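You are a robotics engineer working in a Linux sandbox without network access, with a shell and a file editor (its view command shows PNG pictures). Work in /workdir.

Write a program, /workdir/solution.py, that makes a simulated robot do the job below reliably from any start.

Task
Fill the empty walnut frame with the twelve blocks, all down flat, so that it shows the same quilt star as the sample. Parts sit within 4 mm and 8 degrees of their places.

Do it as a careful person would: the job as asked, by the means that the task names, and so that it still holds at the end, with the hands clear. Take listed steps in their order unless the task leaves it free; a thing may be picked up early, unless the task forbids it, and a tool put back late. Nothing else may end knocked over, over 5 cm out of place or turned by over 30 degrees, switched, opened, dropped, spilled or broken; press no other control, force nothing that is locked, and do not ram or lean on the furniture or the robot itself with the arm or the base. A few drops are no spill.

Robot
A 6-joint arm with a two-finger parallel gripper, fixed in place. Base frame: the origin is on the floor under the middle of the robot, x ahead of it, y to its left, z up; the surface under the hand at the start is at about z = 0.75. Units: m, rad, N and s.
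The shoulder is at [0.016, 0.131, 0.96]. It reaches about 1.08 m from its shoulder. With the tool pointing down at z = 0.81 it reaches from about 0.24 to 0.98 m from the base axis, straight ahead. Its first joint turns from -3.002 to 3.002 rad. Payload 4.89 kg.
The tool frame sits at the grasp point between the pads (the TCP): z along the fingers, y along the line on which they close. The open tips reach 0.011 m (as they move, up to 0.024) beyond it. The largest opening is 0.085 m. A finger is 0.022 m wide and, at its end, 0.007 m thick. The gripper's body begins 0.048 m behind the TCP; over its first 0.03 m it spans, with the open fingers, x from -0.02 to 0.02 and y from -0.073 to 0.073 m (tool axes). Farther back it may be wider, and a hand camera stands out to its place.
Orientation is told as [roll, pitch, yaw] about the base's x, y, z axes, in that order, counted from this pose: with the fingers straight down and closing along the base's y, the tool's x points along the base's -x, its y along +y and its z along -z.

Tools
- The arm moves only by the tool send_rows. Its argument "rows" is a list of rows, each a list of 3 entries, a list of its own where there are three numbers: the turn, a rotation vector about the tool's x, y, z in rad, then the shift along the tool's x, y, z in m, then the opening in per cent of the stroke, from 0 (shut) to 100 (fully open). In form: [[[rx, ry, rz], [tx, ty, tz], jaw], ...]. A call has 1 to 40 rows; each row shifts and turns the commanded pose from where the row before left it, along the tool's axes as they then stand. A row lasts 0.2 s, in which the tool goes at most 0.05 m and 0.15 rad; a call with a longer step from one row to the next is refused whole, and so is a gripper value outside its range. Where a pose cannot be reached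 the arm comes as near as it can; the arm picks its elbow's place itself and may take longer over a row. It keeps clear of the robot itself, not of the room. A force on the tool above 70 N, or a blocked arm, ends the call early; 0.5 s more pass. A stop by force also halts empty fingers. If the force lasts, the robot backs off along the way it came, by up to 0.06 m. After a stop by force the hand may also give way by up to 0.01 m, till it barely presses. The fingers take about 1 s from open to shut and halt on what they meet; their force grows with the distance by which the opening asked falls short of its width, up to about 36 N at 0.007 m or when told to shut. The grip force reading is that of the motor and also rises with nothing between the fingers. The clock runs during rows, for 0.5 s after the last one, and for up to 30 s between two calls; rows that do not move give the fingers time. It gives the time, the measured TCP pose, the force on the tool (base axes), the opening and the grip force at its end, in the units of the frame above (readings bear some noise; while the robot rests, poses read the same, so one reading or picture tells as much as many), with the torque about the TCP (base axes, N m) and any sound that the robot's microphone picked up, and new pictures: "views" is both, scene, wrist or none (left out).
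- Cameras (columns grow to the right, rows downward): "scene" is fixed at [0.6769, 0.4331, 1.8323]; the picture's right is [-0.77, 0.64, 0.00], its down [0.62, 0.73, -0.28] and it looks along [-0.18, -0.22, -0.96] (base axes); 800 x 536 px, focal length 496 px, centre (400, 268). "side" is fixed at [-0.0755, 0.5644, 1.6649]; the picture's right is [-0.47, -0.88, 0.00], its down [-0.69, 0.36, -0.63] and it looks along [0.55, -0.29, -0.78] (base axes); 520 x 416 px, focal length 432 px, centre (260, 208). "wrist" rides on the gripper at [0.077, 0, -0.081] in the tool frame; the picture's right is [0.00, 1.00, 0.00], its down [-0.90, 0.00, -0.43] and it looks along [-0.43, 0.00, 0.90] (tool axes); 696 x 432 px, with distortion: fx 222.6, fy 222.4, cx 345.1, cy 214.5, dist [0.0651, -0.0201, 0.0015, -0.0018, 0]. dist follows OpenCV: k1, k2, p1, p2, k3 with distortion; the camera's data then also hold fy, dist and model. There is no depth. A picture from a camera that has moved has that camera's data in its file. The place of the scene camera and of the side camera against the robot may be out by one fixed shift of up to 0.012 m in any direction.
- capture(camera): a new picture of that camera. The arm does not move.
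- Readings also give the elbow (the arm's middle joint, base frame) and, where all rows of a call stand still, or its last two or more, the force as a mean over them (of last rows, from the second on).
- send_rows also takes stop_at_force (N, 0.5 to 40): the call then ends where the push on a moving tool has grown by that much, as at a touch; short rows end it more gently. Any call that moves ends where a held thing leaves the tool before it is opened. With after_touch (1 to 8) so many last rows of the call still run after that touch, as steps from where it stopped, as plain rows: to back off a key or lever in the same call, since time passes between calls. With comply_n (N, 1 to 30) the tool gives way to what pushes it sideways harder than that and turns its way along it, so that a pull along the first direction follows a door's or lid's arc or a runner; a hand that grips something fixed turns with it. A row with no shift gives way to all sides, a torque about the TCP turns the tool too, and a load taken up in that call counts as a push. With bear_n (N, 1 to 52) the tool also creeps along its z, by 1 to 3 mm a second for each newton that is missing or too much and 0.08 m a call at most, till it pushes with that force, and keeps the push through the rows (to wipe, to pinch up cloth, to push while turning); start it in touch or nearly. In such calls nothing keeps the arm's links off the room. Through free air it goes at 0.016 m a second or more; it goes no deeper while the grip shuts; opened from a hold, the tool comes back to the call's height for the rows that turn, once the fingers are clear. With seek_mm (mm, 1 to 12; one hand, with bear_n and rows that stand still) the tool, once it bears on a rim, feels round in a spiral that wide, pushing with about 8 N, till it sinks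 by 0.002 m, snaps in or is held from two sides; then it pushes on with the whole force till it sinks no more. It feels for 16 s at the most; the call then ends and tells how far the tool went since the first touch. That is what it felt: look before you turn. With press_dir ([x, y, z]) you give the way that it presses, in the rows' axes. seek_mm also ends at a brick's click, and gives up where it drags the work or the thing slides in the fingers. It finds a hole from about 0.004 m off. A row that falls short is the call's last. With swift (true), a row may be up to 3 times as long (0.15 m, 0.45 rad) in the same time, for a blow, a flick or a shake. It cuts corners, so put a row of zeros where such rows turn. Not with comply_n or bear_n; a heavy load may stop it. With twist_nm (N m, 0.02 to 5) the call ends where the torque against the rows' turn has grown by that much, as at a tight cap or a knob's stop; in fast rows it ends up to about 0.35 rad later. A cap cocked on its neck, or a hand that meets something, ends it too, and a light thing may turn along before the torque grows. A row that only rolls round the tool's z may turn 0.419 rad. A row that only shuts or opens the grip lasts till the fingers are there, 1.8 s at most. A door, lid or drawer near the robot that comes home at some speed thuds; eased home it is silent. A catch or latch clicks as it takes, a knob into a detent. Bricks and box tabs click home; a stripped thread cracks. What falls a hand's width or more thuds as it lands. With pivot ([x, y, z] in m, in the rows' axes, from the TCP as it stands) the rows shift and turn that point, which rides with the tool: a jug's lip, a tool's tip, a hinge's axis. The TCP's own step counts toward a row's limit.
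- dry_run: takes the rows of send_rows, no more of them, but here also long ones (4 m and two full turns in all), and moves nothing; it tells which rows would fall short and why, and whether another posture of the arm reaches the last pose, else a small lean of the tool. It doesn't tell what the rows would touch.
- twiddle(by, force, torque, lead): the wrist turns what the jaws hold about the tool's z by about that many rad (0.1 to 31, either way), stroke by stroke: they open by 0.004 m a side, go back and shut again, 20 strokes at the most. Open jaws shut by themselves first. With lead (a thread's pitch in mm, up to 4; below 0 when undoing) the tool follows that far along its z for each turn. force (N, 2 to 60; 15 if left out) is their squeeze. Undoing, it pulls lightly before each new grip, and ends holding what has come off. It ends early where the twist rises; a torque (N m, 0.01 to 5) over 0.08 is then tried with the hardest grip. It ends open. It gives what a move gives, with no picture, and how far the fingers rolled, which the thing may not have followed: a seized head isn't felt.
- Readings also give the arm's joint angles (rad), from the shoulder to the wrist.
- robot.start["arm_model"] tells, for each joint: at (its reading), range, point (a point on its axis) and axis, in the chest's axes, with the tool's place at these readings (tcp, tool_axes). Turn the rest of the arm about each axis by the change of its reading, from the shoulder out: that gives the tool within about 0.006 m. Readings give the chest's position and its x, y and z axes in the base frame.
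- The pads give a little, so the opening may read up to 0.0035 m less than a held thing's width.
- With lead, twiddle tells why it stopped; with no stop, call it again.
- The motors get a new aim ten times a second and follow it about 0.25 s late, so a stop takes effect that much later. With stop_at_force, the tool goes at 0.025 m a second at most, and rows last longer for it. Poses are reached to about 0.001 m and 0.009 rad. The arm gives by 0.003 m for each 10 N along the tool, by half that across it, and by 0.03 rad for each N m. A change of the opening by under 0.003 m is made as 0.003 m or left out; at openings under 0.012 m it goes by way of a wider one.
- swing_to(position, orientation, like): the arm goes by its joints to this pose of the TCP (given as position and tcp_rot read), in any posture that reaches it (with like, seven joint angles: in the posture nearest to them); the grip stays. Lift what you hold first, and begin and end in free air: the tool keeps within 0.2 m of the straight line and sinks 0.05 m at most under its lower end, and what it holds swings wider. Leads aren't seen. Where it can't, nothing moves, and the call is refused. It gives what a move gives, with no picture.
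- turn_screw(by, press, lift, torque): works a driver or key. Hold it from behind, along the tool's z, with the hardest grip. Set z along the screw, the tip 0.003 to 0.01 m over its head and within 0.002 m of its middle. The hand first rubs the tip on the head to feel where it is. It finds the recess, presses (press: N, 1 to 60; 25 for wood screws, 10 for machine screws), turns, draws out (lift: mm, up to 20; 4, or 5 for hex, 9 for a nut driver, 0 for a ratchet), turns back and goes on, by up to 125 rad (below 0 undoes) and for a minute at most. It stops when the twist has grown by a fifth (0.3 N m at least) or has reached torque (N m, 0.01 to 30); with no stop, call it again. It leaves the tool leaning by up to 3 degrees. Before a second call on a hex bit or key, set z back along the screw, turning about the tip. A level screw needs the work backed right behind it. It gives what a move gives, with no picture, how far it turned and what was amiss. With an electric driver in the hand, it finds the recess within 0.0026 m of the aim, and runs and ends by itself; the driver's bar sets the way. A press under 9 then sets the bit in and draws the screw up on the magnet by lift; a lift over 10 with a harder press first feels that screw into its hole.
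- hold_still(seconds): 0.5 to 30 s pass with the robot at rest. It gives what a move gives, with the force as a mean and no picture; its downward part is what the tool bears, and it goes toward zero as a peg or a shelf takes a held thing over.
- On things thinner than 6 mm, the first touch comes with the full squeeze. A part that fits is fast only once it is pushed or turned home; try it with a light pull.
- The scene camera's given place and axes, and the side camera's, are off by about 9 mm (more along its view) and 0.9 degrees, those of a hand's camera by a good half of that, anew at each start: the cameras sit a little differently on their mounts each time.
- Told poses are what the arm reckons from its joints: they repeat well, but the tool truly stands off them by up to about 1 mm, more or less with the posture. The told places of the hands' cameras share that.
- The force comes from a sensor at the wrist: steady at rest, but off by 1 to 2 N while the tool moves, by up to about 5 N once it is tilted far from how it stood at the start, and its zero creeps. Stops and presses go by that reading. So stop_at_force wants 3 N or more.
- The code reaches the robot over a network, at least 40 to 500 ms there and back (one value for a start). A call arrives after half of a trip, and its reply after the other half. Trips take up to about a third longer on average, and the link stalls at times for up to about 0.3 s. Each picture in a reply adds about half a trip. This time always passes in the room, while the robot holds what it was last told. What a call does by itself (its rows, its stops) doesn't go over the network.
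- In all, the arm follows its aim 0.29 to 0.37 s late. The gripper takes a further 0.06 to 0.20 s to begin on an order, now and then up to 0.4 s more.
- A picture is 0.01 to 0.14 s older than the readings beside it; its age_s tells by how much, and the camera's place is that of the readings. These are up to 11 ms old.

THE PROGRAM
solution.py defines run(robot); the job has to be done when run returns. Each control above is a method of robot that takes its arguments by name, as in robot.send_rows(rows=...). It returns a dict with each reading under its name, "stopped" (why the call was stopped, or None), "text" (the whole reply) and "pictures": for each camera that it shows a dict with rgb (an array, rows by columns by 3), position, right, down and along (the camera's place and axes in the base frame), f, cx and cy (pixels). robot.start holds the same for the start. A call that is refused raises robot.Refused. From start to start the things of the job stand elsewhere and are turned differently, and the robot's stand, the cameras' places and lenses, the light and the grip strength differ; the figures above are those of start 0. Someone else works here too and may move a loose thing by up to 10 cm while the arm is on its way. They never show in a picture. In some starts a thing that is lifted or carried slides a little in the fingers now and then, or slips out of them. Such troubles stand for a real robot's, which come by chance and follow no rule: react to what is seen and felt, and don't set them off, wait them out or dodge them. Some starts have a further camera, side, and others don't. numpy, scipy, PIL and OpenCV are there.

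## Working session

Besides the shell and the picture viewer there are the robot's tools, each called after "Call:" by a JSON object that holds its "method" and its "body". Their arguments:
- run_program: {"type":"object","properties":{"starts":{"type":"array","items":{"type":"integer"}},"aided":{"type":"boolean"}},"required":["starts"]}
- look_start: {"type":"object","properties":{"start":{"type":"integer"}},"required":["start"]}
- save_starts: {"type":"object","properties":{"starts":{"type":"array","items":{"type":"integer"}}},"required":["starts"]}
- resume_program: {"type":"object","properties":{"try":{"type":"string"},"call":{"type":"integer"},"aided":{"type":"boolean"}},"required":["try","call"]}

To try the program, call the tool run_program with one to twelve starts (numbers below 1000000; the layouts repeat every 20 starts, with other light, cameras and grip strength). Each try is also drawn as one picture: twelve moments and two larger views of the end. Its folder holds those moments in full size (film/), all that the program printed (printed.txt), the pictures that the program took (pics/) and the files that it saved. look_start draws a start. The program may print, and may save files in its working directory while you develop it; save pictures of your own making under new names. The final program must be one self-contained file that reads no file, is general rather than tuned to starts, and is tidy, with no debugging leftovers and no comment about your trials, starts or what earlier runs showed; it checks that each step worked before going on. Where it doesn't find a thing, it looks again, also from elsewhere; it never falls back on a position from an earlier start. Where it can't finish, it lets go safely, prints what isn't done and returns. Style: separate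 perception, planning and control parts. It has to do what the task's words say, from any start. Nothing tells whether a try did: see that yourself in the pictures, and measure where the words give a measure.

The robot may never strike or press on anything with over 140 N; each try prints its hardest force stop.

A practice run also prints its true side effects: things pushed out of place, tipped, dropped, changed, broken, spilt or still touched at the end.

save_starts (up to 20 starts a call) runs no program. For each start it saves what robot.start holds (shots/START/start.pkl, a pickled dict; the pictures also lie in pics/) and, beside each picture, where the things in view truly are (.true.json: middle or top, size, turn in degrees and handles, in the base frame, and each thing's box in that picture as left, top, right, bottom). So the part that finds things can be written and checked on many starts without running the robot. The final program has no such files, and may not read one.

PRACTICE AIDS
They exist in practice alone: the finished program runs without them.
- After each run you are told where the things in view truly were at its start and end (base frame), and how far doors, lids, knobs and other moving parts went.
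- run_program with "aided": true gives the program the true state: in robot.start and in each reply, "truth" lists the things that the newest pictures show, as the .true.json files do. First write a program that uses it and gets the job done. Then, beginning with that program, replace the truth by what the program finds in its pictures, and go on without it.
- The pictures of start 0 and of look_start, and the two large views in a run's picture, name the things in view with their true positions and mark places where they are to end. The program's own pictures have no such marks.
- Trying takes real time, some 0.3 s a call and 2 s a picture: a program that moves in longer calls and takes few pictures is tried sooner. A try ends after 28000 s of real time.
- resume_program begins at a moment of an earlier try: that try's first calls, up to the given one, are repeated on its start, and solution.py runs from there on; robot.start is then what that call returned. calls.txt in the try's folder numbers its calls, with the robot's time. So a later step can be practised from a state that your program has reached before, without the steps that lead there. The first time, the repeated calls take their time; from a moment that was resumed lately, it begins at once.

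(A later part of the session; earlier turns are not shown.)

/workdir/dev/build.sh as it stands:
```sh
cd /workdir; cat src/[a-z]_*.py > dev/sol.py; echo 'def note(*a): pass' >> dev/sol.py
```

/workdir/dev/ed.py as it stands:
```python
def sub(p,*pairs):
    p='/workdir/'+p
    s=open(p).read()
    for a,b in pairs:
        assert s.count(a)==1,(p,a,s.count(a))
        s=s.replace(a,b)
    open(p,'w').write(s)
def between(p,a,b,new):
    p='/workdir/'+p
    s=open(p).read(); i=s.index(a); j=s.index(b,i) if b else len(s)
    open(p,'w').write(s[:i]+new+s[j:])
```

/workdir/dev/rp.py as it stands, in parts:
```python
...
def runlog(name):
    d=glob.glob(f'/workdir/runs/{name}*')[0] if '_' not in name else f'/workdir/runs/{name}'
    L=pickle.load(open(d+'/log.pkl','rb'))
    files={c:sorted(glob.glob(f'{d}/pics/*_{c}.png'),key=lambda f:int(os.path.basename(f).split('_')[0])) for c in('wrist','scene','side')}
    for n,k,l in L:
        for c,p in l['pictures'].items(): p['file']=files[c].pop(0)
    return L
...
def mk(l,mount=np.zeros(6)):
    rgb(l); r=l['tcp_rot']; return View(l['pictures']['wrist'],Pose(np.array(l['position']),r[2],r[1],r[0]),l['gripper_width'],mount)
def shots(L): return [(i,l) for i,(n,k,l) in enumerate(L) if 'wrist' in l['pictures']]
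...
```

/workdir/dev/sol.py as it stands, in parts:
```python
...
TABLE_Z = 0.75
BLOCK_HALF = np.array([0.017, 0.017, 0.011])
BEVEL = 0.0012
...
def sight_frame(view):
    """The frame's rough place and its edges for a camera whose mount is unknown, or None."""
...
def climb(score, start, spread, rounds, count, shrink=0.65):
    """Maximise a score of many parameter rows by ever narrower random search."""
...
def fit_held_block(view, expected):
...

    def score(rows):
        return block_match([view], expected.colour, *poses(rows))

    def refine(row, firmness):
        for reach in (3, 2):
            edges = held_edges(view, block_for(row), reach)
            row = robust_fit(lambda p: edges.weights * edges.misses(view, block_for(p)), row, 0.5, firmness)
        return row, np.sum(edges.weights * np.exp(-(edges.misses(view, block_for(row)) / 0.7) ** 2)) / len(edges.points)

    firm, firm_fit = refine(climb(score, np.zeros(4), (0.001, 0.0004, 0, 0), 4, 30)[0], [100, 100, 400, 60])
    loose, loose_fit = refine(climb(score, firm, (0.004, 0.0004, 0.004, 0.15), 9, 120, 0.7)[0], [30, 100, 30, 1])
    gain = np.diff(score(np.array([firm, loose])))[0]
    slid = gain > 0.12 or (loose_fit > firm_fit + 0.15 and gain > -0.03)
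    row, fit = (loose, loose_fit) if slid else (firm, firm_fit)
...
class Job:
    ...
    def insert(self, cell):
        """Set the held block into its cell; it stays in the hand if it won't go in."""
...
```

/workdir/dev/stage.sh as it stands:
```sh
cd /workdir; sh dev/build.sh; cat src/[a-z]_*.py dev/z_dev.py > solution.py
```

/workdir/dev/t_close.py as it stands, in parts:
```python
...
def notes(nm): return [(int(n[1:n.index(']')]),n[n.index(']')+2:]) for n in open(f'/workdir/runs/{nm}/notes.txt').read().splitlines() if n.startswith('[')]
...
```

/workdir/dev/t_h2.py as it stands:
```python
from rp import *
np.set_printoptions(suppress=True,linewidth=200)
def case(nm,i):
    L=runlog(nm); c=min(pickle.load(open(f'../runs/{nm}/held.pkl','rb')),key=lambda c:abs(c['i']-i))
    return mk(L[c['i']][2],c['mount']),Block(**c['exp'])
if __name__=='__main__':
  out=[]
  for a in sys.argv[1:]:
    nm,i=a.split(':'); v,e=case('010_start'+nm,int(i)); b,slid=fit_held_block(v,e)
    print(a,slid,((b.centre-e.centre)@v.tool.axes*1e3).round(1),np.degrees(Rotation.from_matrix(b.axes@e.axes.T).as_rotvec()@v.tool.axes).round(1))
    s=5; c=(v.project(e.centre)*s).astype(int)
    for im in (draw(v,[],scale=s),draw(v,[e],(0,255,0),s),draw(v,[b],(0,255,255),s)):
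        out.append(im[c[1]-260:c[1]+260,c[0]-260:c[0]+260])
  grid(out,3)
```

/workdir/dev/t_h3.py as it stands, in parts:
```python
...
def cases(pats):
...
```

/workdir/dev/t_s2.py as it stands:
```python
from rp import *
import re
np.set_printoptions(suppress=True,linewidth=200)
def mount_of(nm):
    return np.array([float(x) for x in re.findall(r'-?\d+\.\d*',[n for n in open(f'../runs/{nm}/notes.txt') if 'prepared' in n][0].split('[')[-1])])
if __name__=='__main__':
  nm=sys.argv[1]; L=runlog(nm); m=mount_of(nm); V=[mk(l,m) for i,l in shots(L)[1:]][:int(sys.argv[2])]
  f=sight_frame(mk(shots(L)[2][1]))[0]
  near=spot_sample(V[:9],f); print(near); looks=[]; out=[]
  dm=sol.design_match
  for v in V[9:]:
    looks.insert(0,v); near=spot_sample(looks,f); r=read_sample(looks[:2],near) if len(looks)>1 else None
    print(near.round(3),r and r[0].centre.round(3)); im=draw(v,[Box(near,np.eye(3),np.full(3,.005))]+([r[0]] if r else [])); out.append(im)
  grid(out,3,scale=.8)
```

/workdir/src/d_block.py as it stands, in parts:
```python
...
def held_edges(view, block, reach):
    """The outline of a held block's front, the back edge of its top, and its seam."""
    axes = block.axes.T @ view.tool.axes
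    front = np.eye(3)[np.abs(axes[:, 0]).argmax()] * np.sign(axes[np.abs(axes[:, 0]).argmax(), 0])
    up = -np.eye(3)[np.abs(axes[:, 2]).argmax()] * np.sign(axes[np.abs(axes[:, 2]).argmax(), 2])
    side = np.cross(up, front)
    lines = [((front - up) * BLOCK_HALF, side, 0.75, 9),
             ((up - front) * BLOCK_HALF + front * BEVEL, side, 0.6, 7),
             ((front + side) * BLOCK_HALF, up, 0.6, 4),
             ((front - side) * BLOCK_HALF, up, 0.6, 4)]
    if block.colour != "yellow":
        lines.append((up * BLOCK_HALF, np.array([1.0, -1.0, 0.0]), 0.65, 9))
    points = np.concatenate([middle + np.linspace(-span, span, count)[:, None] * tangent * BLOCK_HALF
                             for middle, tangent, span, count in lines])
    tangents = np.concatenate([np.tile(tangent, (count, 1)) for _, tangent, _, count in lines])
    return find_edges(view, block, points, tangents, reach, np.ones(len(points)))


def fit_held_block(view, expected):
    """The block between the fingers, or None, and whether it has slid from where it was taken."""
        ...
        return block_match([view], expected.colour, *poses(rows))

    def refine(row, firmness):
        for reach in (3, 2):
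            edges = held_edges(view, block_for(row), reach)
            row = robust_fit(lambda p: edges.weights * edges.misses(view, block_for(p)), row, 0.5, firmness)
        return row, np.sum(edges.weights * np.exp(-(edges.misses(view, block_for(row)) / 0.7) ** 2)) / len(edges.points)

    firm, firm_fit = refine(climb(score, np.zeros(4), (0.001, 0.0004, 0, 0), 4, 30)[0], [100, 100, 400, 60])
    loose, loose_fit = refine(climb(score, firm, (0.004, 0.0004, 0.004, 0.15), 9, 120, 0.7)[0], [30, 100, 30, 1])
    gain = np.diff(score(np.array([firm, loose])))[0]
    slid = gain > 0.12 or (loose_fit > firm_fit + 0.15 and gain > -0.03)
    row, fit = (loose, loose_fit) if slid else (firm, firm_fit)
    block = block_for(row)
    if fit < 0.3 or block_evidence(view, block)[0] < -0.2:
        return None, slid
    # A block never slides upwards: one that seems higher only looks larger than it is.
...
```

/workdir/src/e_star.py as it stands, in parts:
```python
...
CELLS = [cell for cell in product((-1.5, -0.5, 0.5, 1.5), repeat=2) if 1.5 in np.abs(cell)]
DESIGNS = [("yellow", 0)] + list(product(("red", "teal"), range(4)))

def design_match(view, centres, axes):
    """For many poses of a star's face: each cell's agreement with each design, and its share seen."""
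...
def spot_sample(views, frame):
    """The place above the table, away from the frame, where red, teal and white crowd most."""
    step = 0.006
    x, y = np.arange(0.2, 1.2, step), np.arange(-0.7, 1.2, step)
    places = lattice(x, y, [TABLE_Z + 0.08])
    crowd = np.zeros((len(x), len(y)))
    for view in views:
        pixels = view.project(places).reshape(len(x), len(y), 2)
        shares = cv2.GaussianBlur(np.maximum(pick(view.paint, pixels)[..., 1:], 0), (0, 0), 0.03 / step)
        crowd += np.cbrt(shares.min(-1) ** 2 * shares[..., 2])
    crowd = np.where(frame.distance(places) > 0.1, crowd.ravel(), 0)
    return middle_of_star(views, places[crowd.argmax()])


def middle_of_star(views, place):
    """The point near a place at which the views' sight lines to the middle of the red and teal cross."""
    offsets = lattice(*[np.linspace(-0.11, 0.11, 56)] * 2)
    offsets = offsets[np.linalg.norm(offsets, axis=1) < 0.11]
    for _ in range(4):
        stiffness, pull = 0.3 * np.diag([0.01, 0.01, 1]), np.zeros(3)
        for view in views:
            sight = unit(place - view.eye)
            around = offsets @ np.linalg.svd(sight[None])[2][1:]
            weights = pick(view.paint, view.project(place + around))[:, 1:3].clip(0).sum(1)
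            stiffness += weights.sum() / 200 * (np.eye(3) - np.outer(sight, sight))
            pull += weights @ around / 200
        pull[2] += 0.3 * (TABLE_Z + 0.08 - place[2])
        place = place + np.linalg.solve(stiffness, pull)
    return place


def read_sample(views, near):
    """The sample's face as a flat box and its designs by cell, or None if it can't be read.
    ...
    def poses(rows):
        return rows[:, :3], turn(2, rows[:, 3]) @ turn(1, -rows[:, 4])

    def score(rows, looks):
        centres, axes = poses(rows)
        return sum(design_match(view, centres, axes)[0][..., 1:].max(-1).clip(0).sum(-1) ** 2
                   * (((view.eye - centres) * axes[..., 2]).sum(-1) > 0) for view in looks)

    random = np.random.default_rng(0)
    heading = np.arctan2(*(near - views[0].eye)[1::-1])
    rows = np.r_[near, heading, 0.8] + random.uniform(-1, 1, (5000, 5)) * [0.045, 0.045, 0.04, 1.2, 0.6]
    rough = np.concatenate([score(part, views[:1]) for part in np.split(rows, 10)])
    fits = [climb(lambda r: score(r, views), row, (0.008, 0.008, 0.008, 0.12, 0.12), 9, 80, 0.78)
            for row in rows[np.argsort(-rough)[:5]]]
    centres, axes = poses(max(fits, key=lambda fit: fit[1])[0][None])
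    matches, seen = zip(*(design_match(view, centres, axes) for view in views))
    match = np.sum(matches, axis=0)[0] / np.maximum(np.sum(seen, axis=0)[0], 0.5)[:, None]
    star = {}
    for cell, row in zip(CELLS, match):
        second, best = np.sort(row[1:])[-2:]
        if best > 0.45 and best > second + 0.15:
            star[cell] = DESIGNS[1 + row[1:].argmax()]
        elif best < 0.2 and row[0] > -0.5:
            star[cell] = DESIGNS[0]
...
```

View /workdir/dev/c.png

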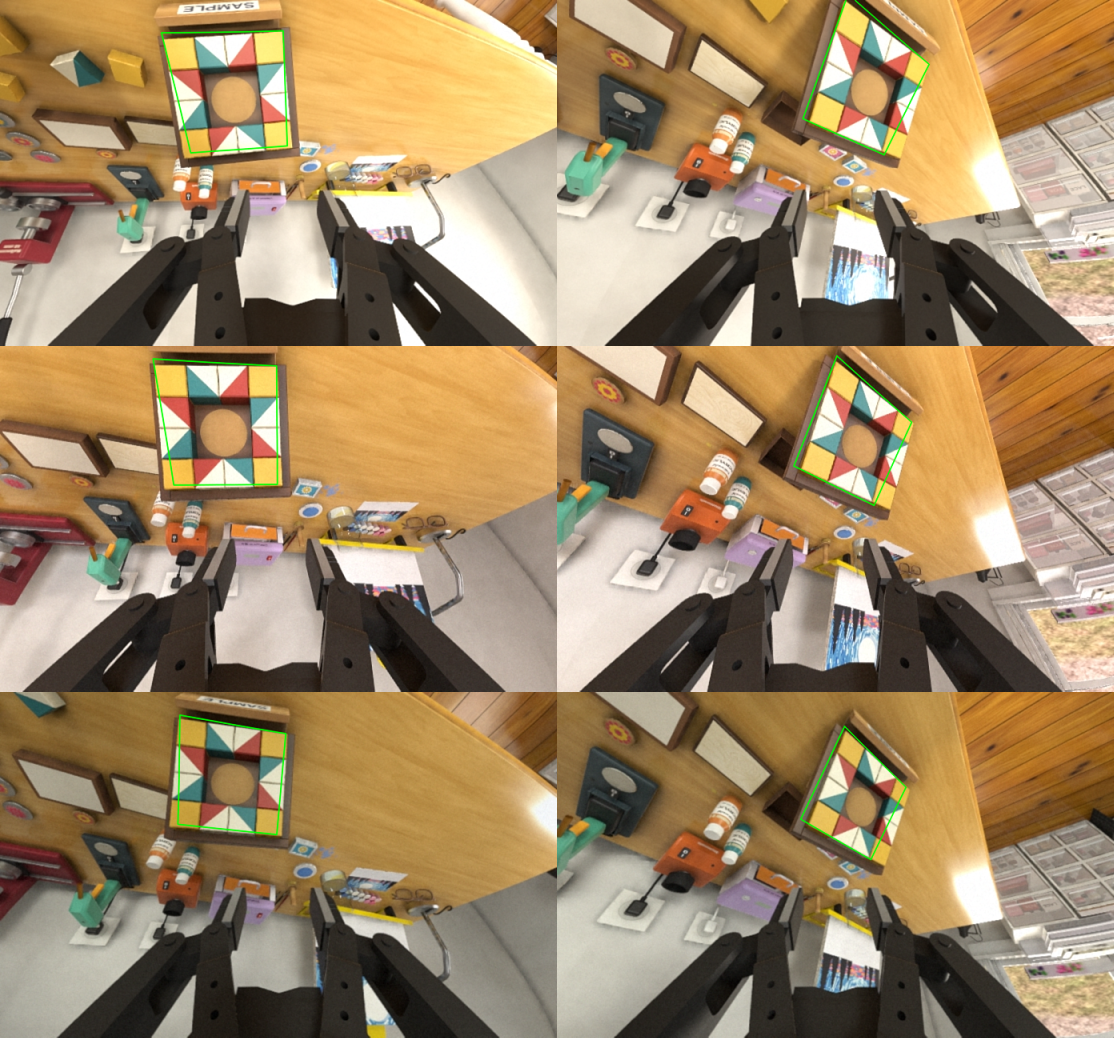

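```bash
cd /workdir && python3 - <<'E'
import sys; sys.path.insert(0,'dev')
from ed import *
between('src/e_star.py','    def score(rows, looks):','    matches, seen = zip','''    def score(rows):
        centres, axes = poses(rows)
        return sum(design_match(view, centres, axes)[0][..., 1:].max(-1).clip(0).sum(-1) ** 2
                   * (((view.eye - centres) * axes[..., 2]).sum(-1) > 0) for view in views)

    heading = np.arctan2(*(near - views[0].eye)[1::-1])
    spread = np.array([0.012, 0.012, 0.012, 0.5, 0.3])
    rows = np.r_[near, heading, 0.8] + spread * np.random.default_rng(0).normal(size=(4000, 5))
    fits = list(zip(rows, np.concatenate([score(part) for part in np.split(rows, 10)])))
    for count, share in ((6, 0.3), (3, 0.2), (1, 0.15)):
        fits = [climb(score, row, share * spread, 7, 80, 0.8) for row, _ in sorted(fits, key=lambda f: -f[1])[:count]]
    centres, axes = poses(fits[0][0][None])
''')
sub('src/e_star.py',('[TABLE_Z + 0.08])','[SAMPLE_Z])'),('(TABLE_Z + 0.08 - place[2])','(SAMPLE_Z - place[2])'),('DESIGNS = [','SAMPLE_Z = TABLE_Z + 0.09\nDESIGNS = ['))
E
cd dev; cat > t_s3.py <<'E'
from t_s2 import *
for d in sorted(sum([glob.glob(f'/workdir/runs/{a}*') for a in sys.argv[1:]],[])):
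    nm=os.path.basename(d); N=open(d+'/notes.txt').read()
    if 'prepared' not in N or N.count('] cal')>1: continue
    L=runlog(nm); m=mount_of(nm); V=[mk(l,m) for i,l in shots(L)[1:12]]
    f=sight_frame(mk(shots(L)[2][1]))[0]
    G=[spot_sample(x,f) for x in (V[:9],V[9:10],V[9:11])]; t=time.time()
    r=read_sample(V[9:11][::-1],G[2]); c=r[0].centre if r else G[2]; t=time.time()-t
    q=read_sample(V[9:11][::-1],G[2]+[.015,.02,-.01])
    s=r and np.sort([np.max(x) for x in np.mean([design_match(v,c[None],r[0].axes[None])[0][0] for v in V[9:11]],0)])[:2].round(2)
    print(nm,bool(r),bool(q and q[1]==r[1]),c.round(3),r and (round(np.degrees(r[0].yaw)),round(np.degrees(np.arccos(r[0].axes[2,2])))),*[((p-c)*1e3).round().astype(int) for p in G],s,round(t,1),r and ''.join(a[0]+str(b) for a,b in r[1].values()))
E
(python3 t_s3.py 012 010_start4 > /tmp/a.txt & python3 t_s3.py 011 010_start5 009 008 > /tmp/b.txt; wait); cat /tmp/a.txt /tmp/b.txt
```

```text
010_start41 True True [0.617 0.774 0.843] (8, 56) [ 6  3 -3] [10  1 -3] [10  0 -3] [1. 1.] 2.1 y0t3r0y0r1t2t0r3y0r2t1y0
010_start46 True True [0.663 0.856 0.844] (18, 56) [ 11  11 -14] [ 7  1 -5] [ 9  1 -6] [0.69 0.98] 1.6 y0t3r0y0r1t2t0r3y0r2t1y0
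010_start47 True True [0.705 0.821 0.844] (10, 56) [ 5  5 -4] [ 7  1 -4] [ 8  1 -4] [0.81 1.  ] 1.7 y0t3r0y0r1t2t0r3y0r2t1y0
010_start48 True True [0.683 0.843 0.843] (27, 56) [ 5  4 -3] [ 7  4 -3] [10  5 -6] [0.85 1.  ] 1.7 y0t3r0y0r1t2t0r3y0r2t1y0
010_start49 True True [0.704 0.783 0.844] (29, 55) [ 18  18 -11] [ 8  6 -4] [10  5 -6] [0.95 1.  ] 1.8 y0t3r0y0r1t2t0r3y0r2t1y0
012_start53 True True [0.725 0.748 0.845] (18, 56) [ 9  5 -5] [11  2 -5] [12  2 -6] [0.99 1.  ] 1.6 y0t3r0y0r1t2t0r3y0r2t1y0
012_start54 True True [0.664 0.711 0.844] (15, 56) [ 7  1 -4] [12  2 -4] [10  2 -3] [1. 1.] 1.7 y0t3r0y0r1t2t0r3y0r2t1y0
012_start56 True True [0.697 0.679 0.845] (16, 56) [ 9  7 -5] [12  2 -5] [10  2 -4] [1. 1.] 1.6 y0t3r0y0r1t2t0r3y0r2t1y0
012_start57 True True [0.686 0.748 0.844] (24, 57) [ 7  6 -4] [10  3 -4] [ 9  2 -3] [0.93 0.94] 1.9 y0t3r0y0r1t2t0r3y0r2t1y0
012_start58 True True [0.679 0.868 0.845] (13, 56) [ 5  5 -5] [ 6 -1 -5] [11  1 -6] [0.5  0.75] 2.2 y0t3r0y0r1t2t0r3y0r2t1y0
012_start59 True True [0.57  0.673 0.844] (26, 55) [ 4  0 -4] [ 8  2 -4] [ 8  2 -3] [0.77 0.79] 1.9 y0t3r0y0r1t2t0r3y0r2t1y0
008_start12 True True [0.578 0.883 0.845] (28, 55) [ 9  6 -5] [ 7  4 -5] [11  4 -8] [0.73 1.  ] 1.7 y0t3r0y0r1t2t0r3y0r2t1y0
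008_start3 True True [0.598 0.677 0.844] (29, 57) [  9   9 -16] [ 8  3 -4] [ 8  3 -4] [0.98 1.  ] 1.6 y0t3r0y0r1t2t0r3y0r2t1y0
009_start18 True True [0.679 0.868 0.846] (14, 55) [ 5  4 -6] [ 6 -1 -6] [ 9  2 -6] [0.5  0.72] 1.7 y0t3r0y0r1t2t0r3y0r2t1y0
009_start23 True True [0.599 0.678 0.842] (30, 56) [  9   7 -13] [ 7  3 -2] [ 9  2 -4] [0.78 0.94] 1.5 y0t3r0y0r1t2t0r3y0r2t1y0
009_start5 True True [0.687 0.767 0.844] (11, 56) [ 9  7 -4] [ 9  1 -4] [10  1 -4] [0.44 0.56] 2.5 y0t3r0y0r1t2t0r3y0r2t1y0
010_start50 True True [0.694 0.807 0.845] (27, 54) [ 5  7 -5] [ 7  5 -5] [ 8  5 -6] [0.99 1.  ] 1.8 y0t3r0y0r1t2t0r3y0r2t1y0
011_start40 True True [0.564 0.713 0.844] (16, 56) [ 5  3 -4] [ 9  1 -4] [ 9  1 -3] [1. 1.] 1.6 y0t3r0y0r1t2t0r3y0r2t1y0
011_start42 True True [0.713 0.827 0.846] (21, 57) [ 5  2 -6] [ 6  2 -6] [ 8  2 -6] [0.58 0.87] 1.6 y0t3r0y0r1t2t0r3y0r2t1y0
011_start43 True True [0.598 0.678 0.845] (30, 56) [ 10   8 -16] [ 7  4 -5] [ 9  4 -6] [1. 1.] 2.0 y0t3r0y0r1t2t0r3y0r2t1y0
011_start44 True True [0.737 0.83  0.844] (6, 55) [ 5  2 -6] [ 5 -3 -4] [ 7 -1 -5] [0.67 0.97] 1.9 y0t3r0y0r1t2t0r3y0r2t1y0
011_start45 True True [0.687 0.766 0.844] (11, 55) [ 8  6 -4] [ 9  1 -4] [ 9  2 -5] [0.96 1.  ] 2.3 y0t3r0y0r1t2t0r3y0r2t1y0
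011_start52 True True [0.578 0.884 0.845] (28, 55) [ 7  4 -6] [ 7  2 -5] [ 9  3 -8] [0.97 1.  ] 2.2 y0t3r0y0r1t2t0r3y0r2t1y0
```

```bash
cd /workdir/dev; sed -n '/^\[61\] plan/,/^\[116\]/p' ../runs/012_start56/notes.txt | grep -v track; python3 t_h3.py 011 012_start5[346789] > /tmp/h.txt; grep -c . /tmp/h.txt; grep -E '\*\*\*|nan' /tmp/h.txt; sed -i "s/'010_start'+nm/os.path.basename(glob.glob('..\/runs\/01*_start'+nm)[-1])/" t_h2.py; python3 t_h2.py 56:80 42:120 44:85 44:118
```

```text
[61] plan yellow [0.744 0.152 0.782] None [1.9  0.06 0.05 1.52]
[70] laid True [0.742 0.088 0.761] True [ 1.4 -1.   1.7]
[72] plan yellow [0.742 0.088 0.761] (-1.5, 1.5) [2.29 0.   0.05 0.11]
[83] held [-0.2 -0.4  0. ] False
[83] frame [ 0.1 -0.1  0. ]
[86] in [0.1 0.2 3.2] [0.5, 1.5, -0.5]
[88] floor True [-3.3  1.   2.9] [0.7, 1.0, -0.2]
[91] held [-0.2  0.2 -0. ] False
[91] frame [-0.3 -0.2  0. ]
[94] in [0.3 0.3 3. ] [0.4, 1.2, -0.5]
[96] floor True [-0.5 -0.2  2.9] [0.9, 0.3, -0.3]
[99] held [ 0.1 -0.2  0. ] False
[99] frame [-0.5  0.4  0. ]
[103] in [ 0.4 -0.2  3.6] [0.4, 1.4, -0.1]
[105] floor True [-0.2  0.   2.6] [1.0, 0.5, -0.1]
[108] held [-0.1 -0.1  0.1] False
[108] frame [-0.6  0.9  0. ]
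[113] balked at [ 0.1 -0.1  5.3] [-0.14, 0.04, 0.02]
[116] laid True [0.697 0.088 0.761] True [-0.1 -0.9  5.2]
161
40:153 t lean 0 true 3.2 old [-0.7, -0.5, 2.1] | fix [ 0.7 -0.6  0. ] 0.62 | free [-1.  -0.4  2.6] 0.83 climb [-1.7  0.1  4.7] ***
42:120 y lean 10 true nan old [-1.0, -0.7, 0.2] | fix [-0.6 -0.3 -0. ] 0.81 | free [-0.4 -0.3 -0.2] 0.8 climb [-1.1  0.7  0.9] 
44:85 y lean 0 true nan old [1.9, 0.3, 2.6] | fix [2.4 0.3 0. ] 0.69 | free [1.  0.  3.1] 0.73 climb [ 0.9 -0.6  4.1] 
44:118 y lean 10 true nan old [-1.2, 0.1, 0.2] | fix [-0.8 -0.3 -0. ] 0.78 | free [-0.7 -0.2 -0.2] 0.76 climb [-0.7 -0.9  0.8] 
51:264 t lean 30 true nan old [-1.7, 0.1, 1.0] | fix [-2.  0. -0.] 0.72 | free [-2.  0. -0.] 0.72 climb [-1.5  0.3  0.1] 
52:125 t lean 0 true 5.4 old [0.2, 0.7, 3.4] | fix [2.1 0.3 0. ] 0.45 | free [-1.2  1.   5.5] 0.85 climb [-0.3  1.   5.3] ***
54:197 r lean 0 true 3.2 old [-0.4, -1.0, 2.4] | fix [ 1.  -0.7  0. ] 0.55 | free [-0.7 -1.1  2.9] 0.84 climb [-0.8 -1.8  4.2] ***
56:82 y lean 0 true 2.9 old [-0.2, -0.4, 0.0] | fix [-0.1 -0.4 -0. ] 0.68 | free [ 0.  -0.4 -0.3] 0.69 climb [ 0.3 -0.7  0.8] ***
56:284 r lean 0 true 1.6 old [0.3, 1.0, 0.1] | fix [0.3 1.  0. ] 0.81 | free [0.3 1.  0.1] 0.81 climb [0.4 0.4 1.3] ***
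56:80 False [-0.2 -0.4  0. ] [0. 0. 0.]
42:120 True [-1.  -0.7  0.2] [-0.   5.5  0. ]
44:85 True [1.9 0.3 2.6] [-0.  -9.3 -0. ]
44:118 True [-1.2  0.1  0.2] [0.  5.5 0. ]
```

View /workdir/dev/c.png

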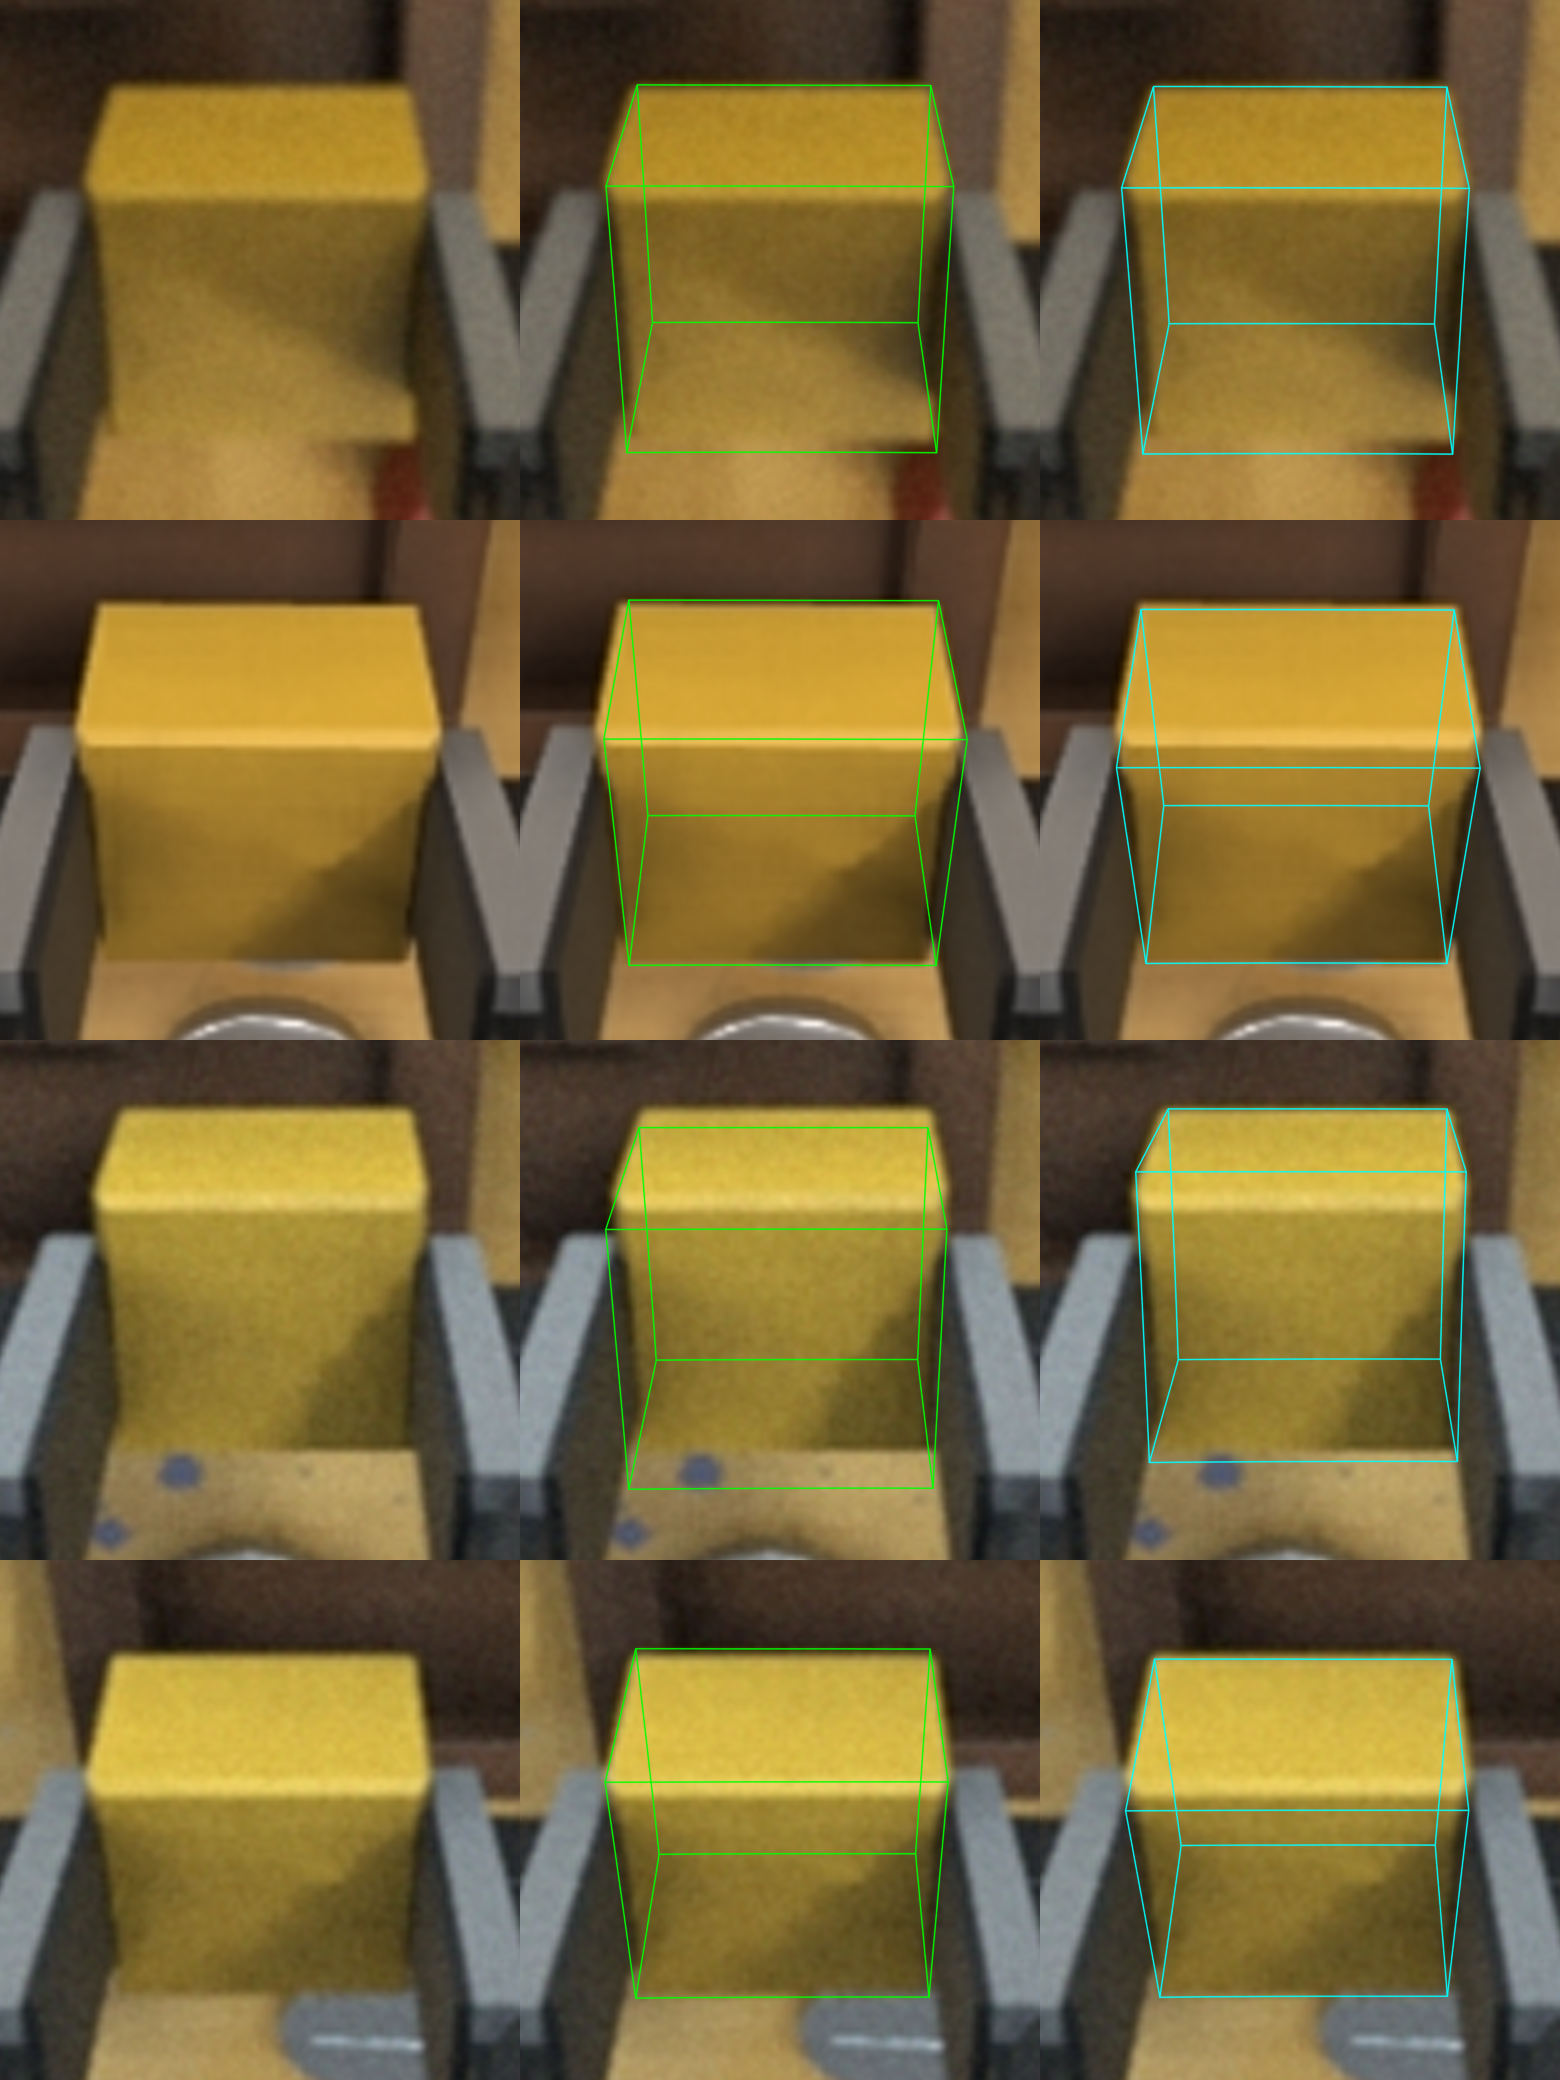

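```bash
cd /workdir && cat > dev/t_h4.py <<'E'
from t_h3 import *
R=[]
for tag,v,e,true,h in cases(sys.argv[1:]):
    b,slid=fit_held_block(v,e)
    if b is None: print(tag,'NONE'); continue
    d=(b.centre-e.centre)*1e3; t=d@v.tool.axes
    rot=np.degrees(Rotation.from_matrix(b.axes@e.axes.T).as_rotvec()@v.tool.axes)[1]
    R.append((true,-d[2],t[0]-h[0],t[1]-h[1],rot))
    if slid or true>1 or -d[2]>0.9 or abs(t[0]-h[0])>1.2 or abs(rot)>1.5: print(tag,e.colour[0],slid,'true %.1f'%true,'old',h,'new',t.round(1),'down %.1f rot %.1f'%(-d[2],rot))
R=np.array(R); q=R[R[:,0]<1]; print(len(R),q.mean(0).round(2),q.std(0).round(2))
E
python3 - <<'E'
import sys; sys.path.insert(0,'dev')
from ed import *
sub('src/d_block.py',('''             ((front + side) * BLOCK_HALF, up, 0.6, 4),
             ((front - side) * BLOCK_HALF, up, 0.6, 4)]''','''             ((up + front) * BLOCK_HALF - front * BEVEL, side, 0.6, 5),
             ((front + side) * BLOCK_HALF, up, 0.65, 6),
             ((front - side) * BLOCK_HALF, up, 0.65, 6)]'''),('[100, 100, 400, 60]','[100, 100, 200, 60]'),
("The outline of a held block's front, the back edge of its top, and its seam.","The outline of a held block's front, the front and back edges of its top, and its seam."))
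E
cd dev; (python3 t_h4.py 012_start5[346789] 010_start4[1678] > /tmp/a.txt & python3 t_h4.py 011 010_start50 010_start49 > /tmp/b.txt; wait); cat /tmp/a.txt /tmp/b.txt
```

```text
47:126 r False true 2.4 old [1.7, 0.1, 1.7] new [1.8 0.  1.7] down 1.7 rot -0.6
48:75 y False true 4.2 old [-0.8, -0.3, -0.2] new [-0.8 -0.4 -0. ] down -0.0 rot -0.3
48:128 t False true 5.3 old [0.2, 0.1, 4.2] new [0.3 0.2 4.2] down 4.2 rot -0.1
48:166 t False true 1.6 old [0.2, -0.9, 1.0] new [ 0.6 -0.7  0.6] down 0.6 rot -0.6
48:260 y False true nan old [1.8, -0.5, -2.6] new [ 0.4 -0.4 -0. ] down -0.0 rot -0.3
54:197 r False true 3.2 old [-0.4, -1.0, 2.4] new [-0.3 -1.   2.3] down 2.3 rot 0.1
56:82 y False true 2.9 old [-0.2, -0.4, 0.0] new [-0.3 -0.4  0. ] down -0.0 rot 0.2
56:284 r False true 1.6 old [0.3, 1.0, 0.1] new [ 0.5  0.8 -0. ] down -0.0 rot -0.5
122 [ 0.1   0.01 -0.08  0.01 -0.19] [0.21 0.09 0.27 0.14 0.2 ]
49:199 t False true 6.6 old [0.8, 0.2, 2.7] new [1.  0.3 2.6] down 2.6 rot 0.1
49:266 r False true nan old [1.9, -0.2, -2.2] new [ 0.2 -0.3  0.1] down -0.0 rot -0.2
40:153 t False true 3.2 old [-0.7, -0.5, 2.1] new [-0.6 -0.5  1.9] down 1.9 rot 0.1
44:85 y False true nan old [1.9, 0.3, 2.6] new [1.7 0.3 2.3] down 2.3 rot -0.4
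52:125 t False true 5.4 old [0.2, 0.7, 3.4] new [-0.1  0.7  3.9] down 3.9 rot 0.3
113 [ 0.07  0.01  0.04 -0.   -0.21] [0.2  0.06 0.17 0.15 0.22]
```

```bash
cd /workdir && sh dev/stage.sh && python3 -c "import solution"
```

```text
(no output)
```

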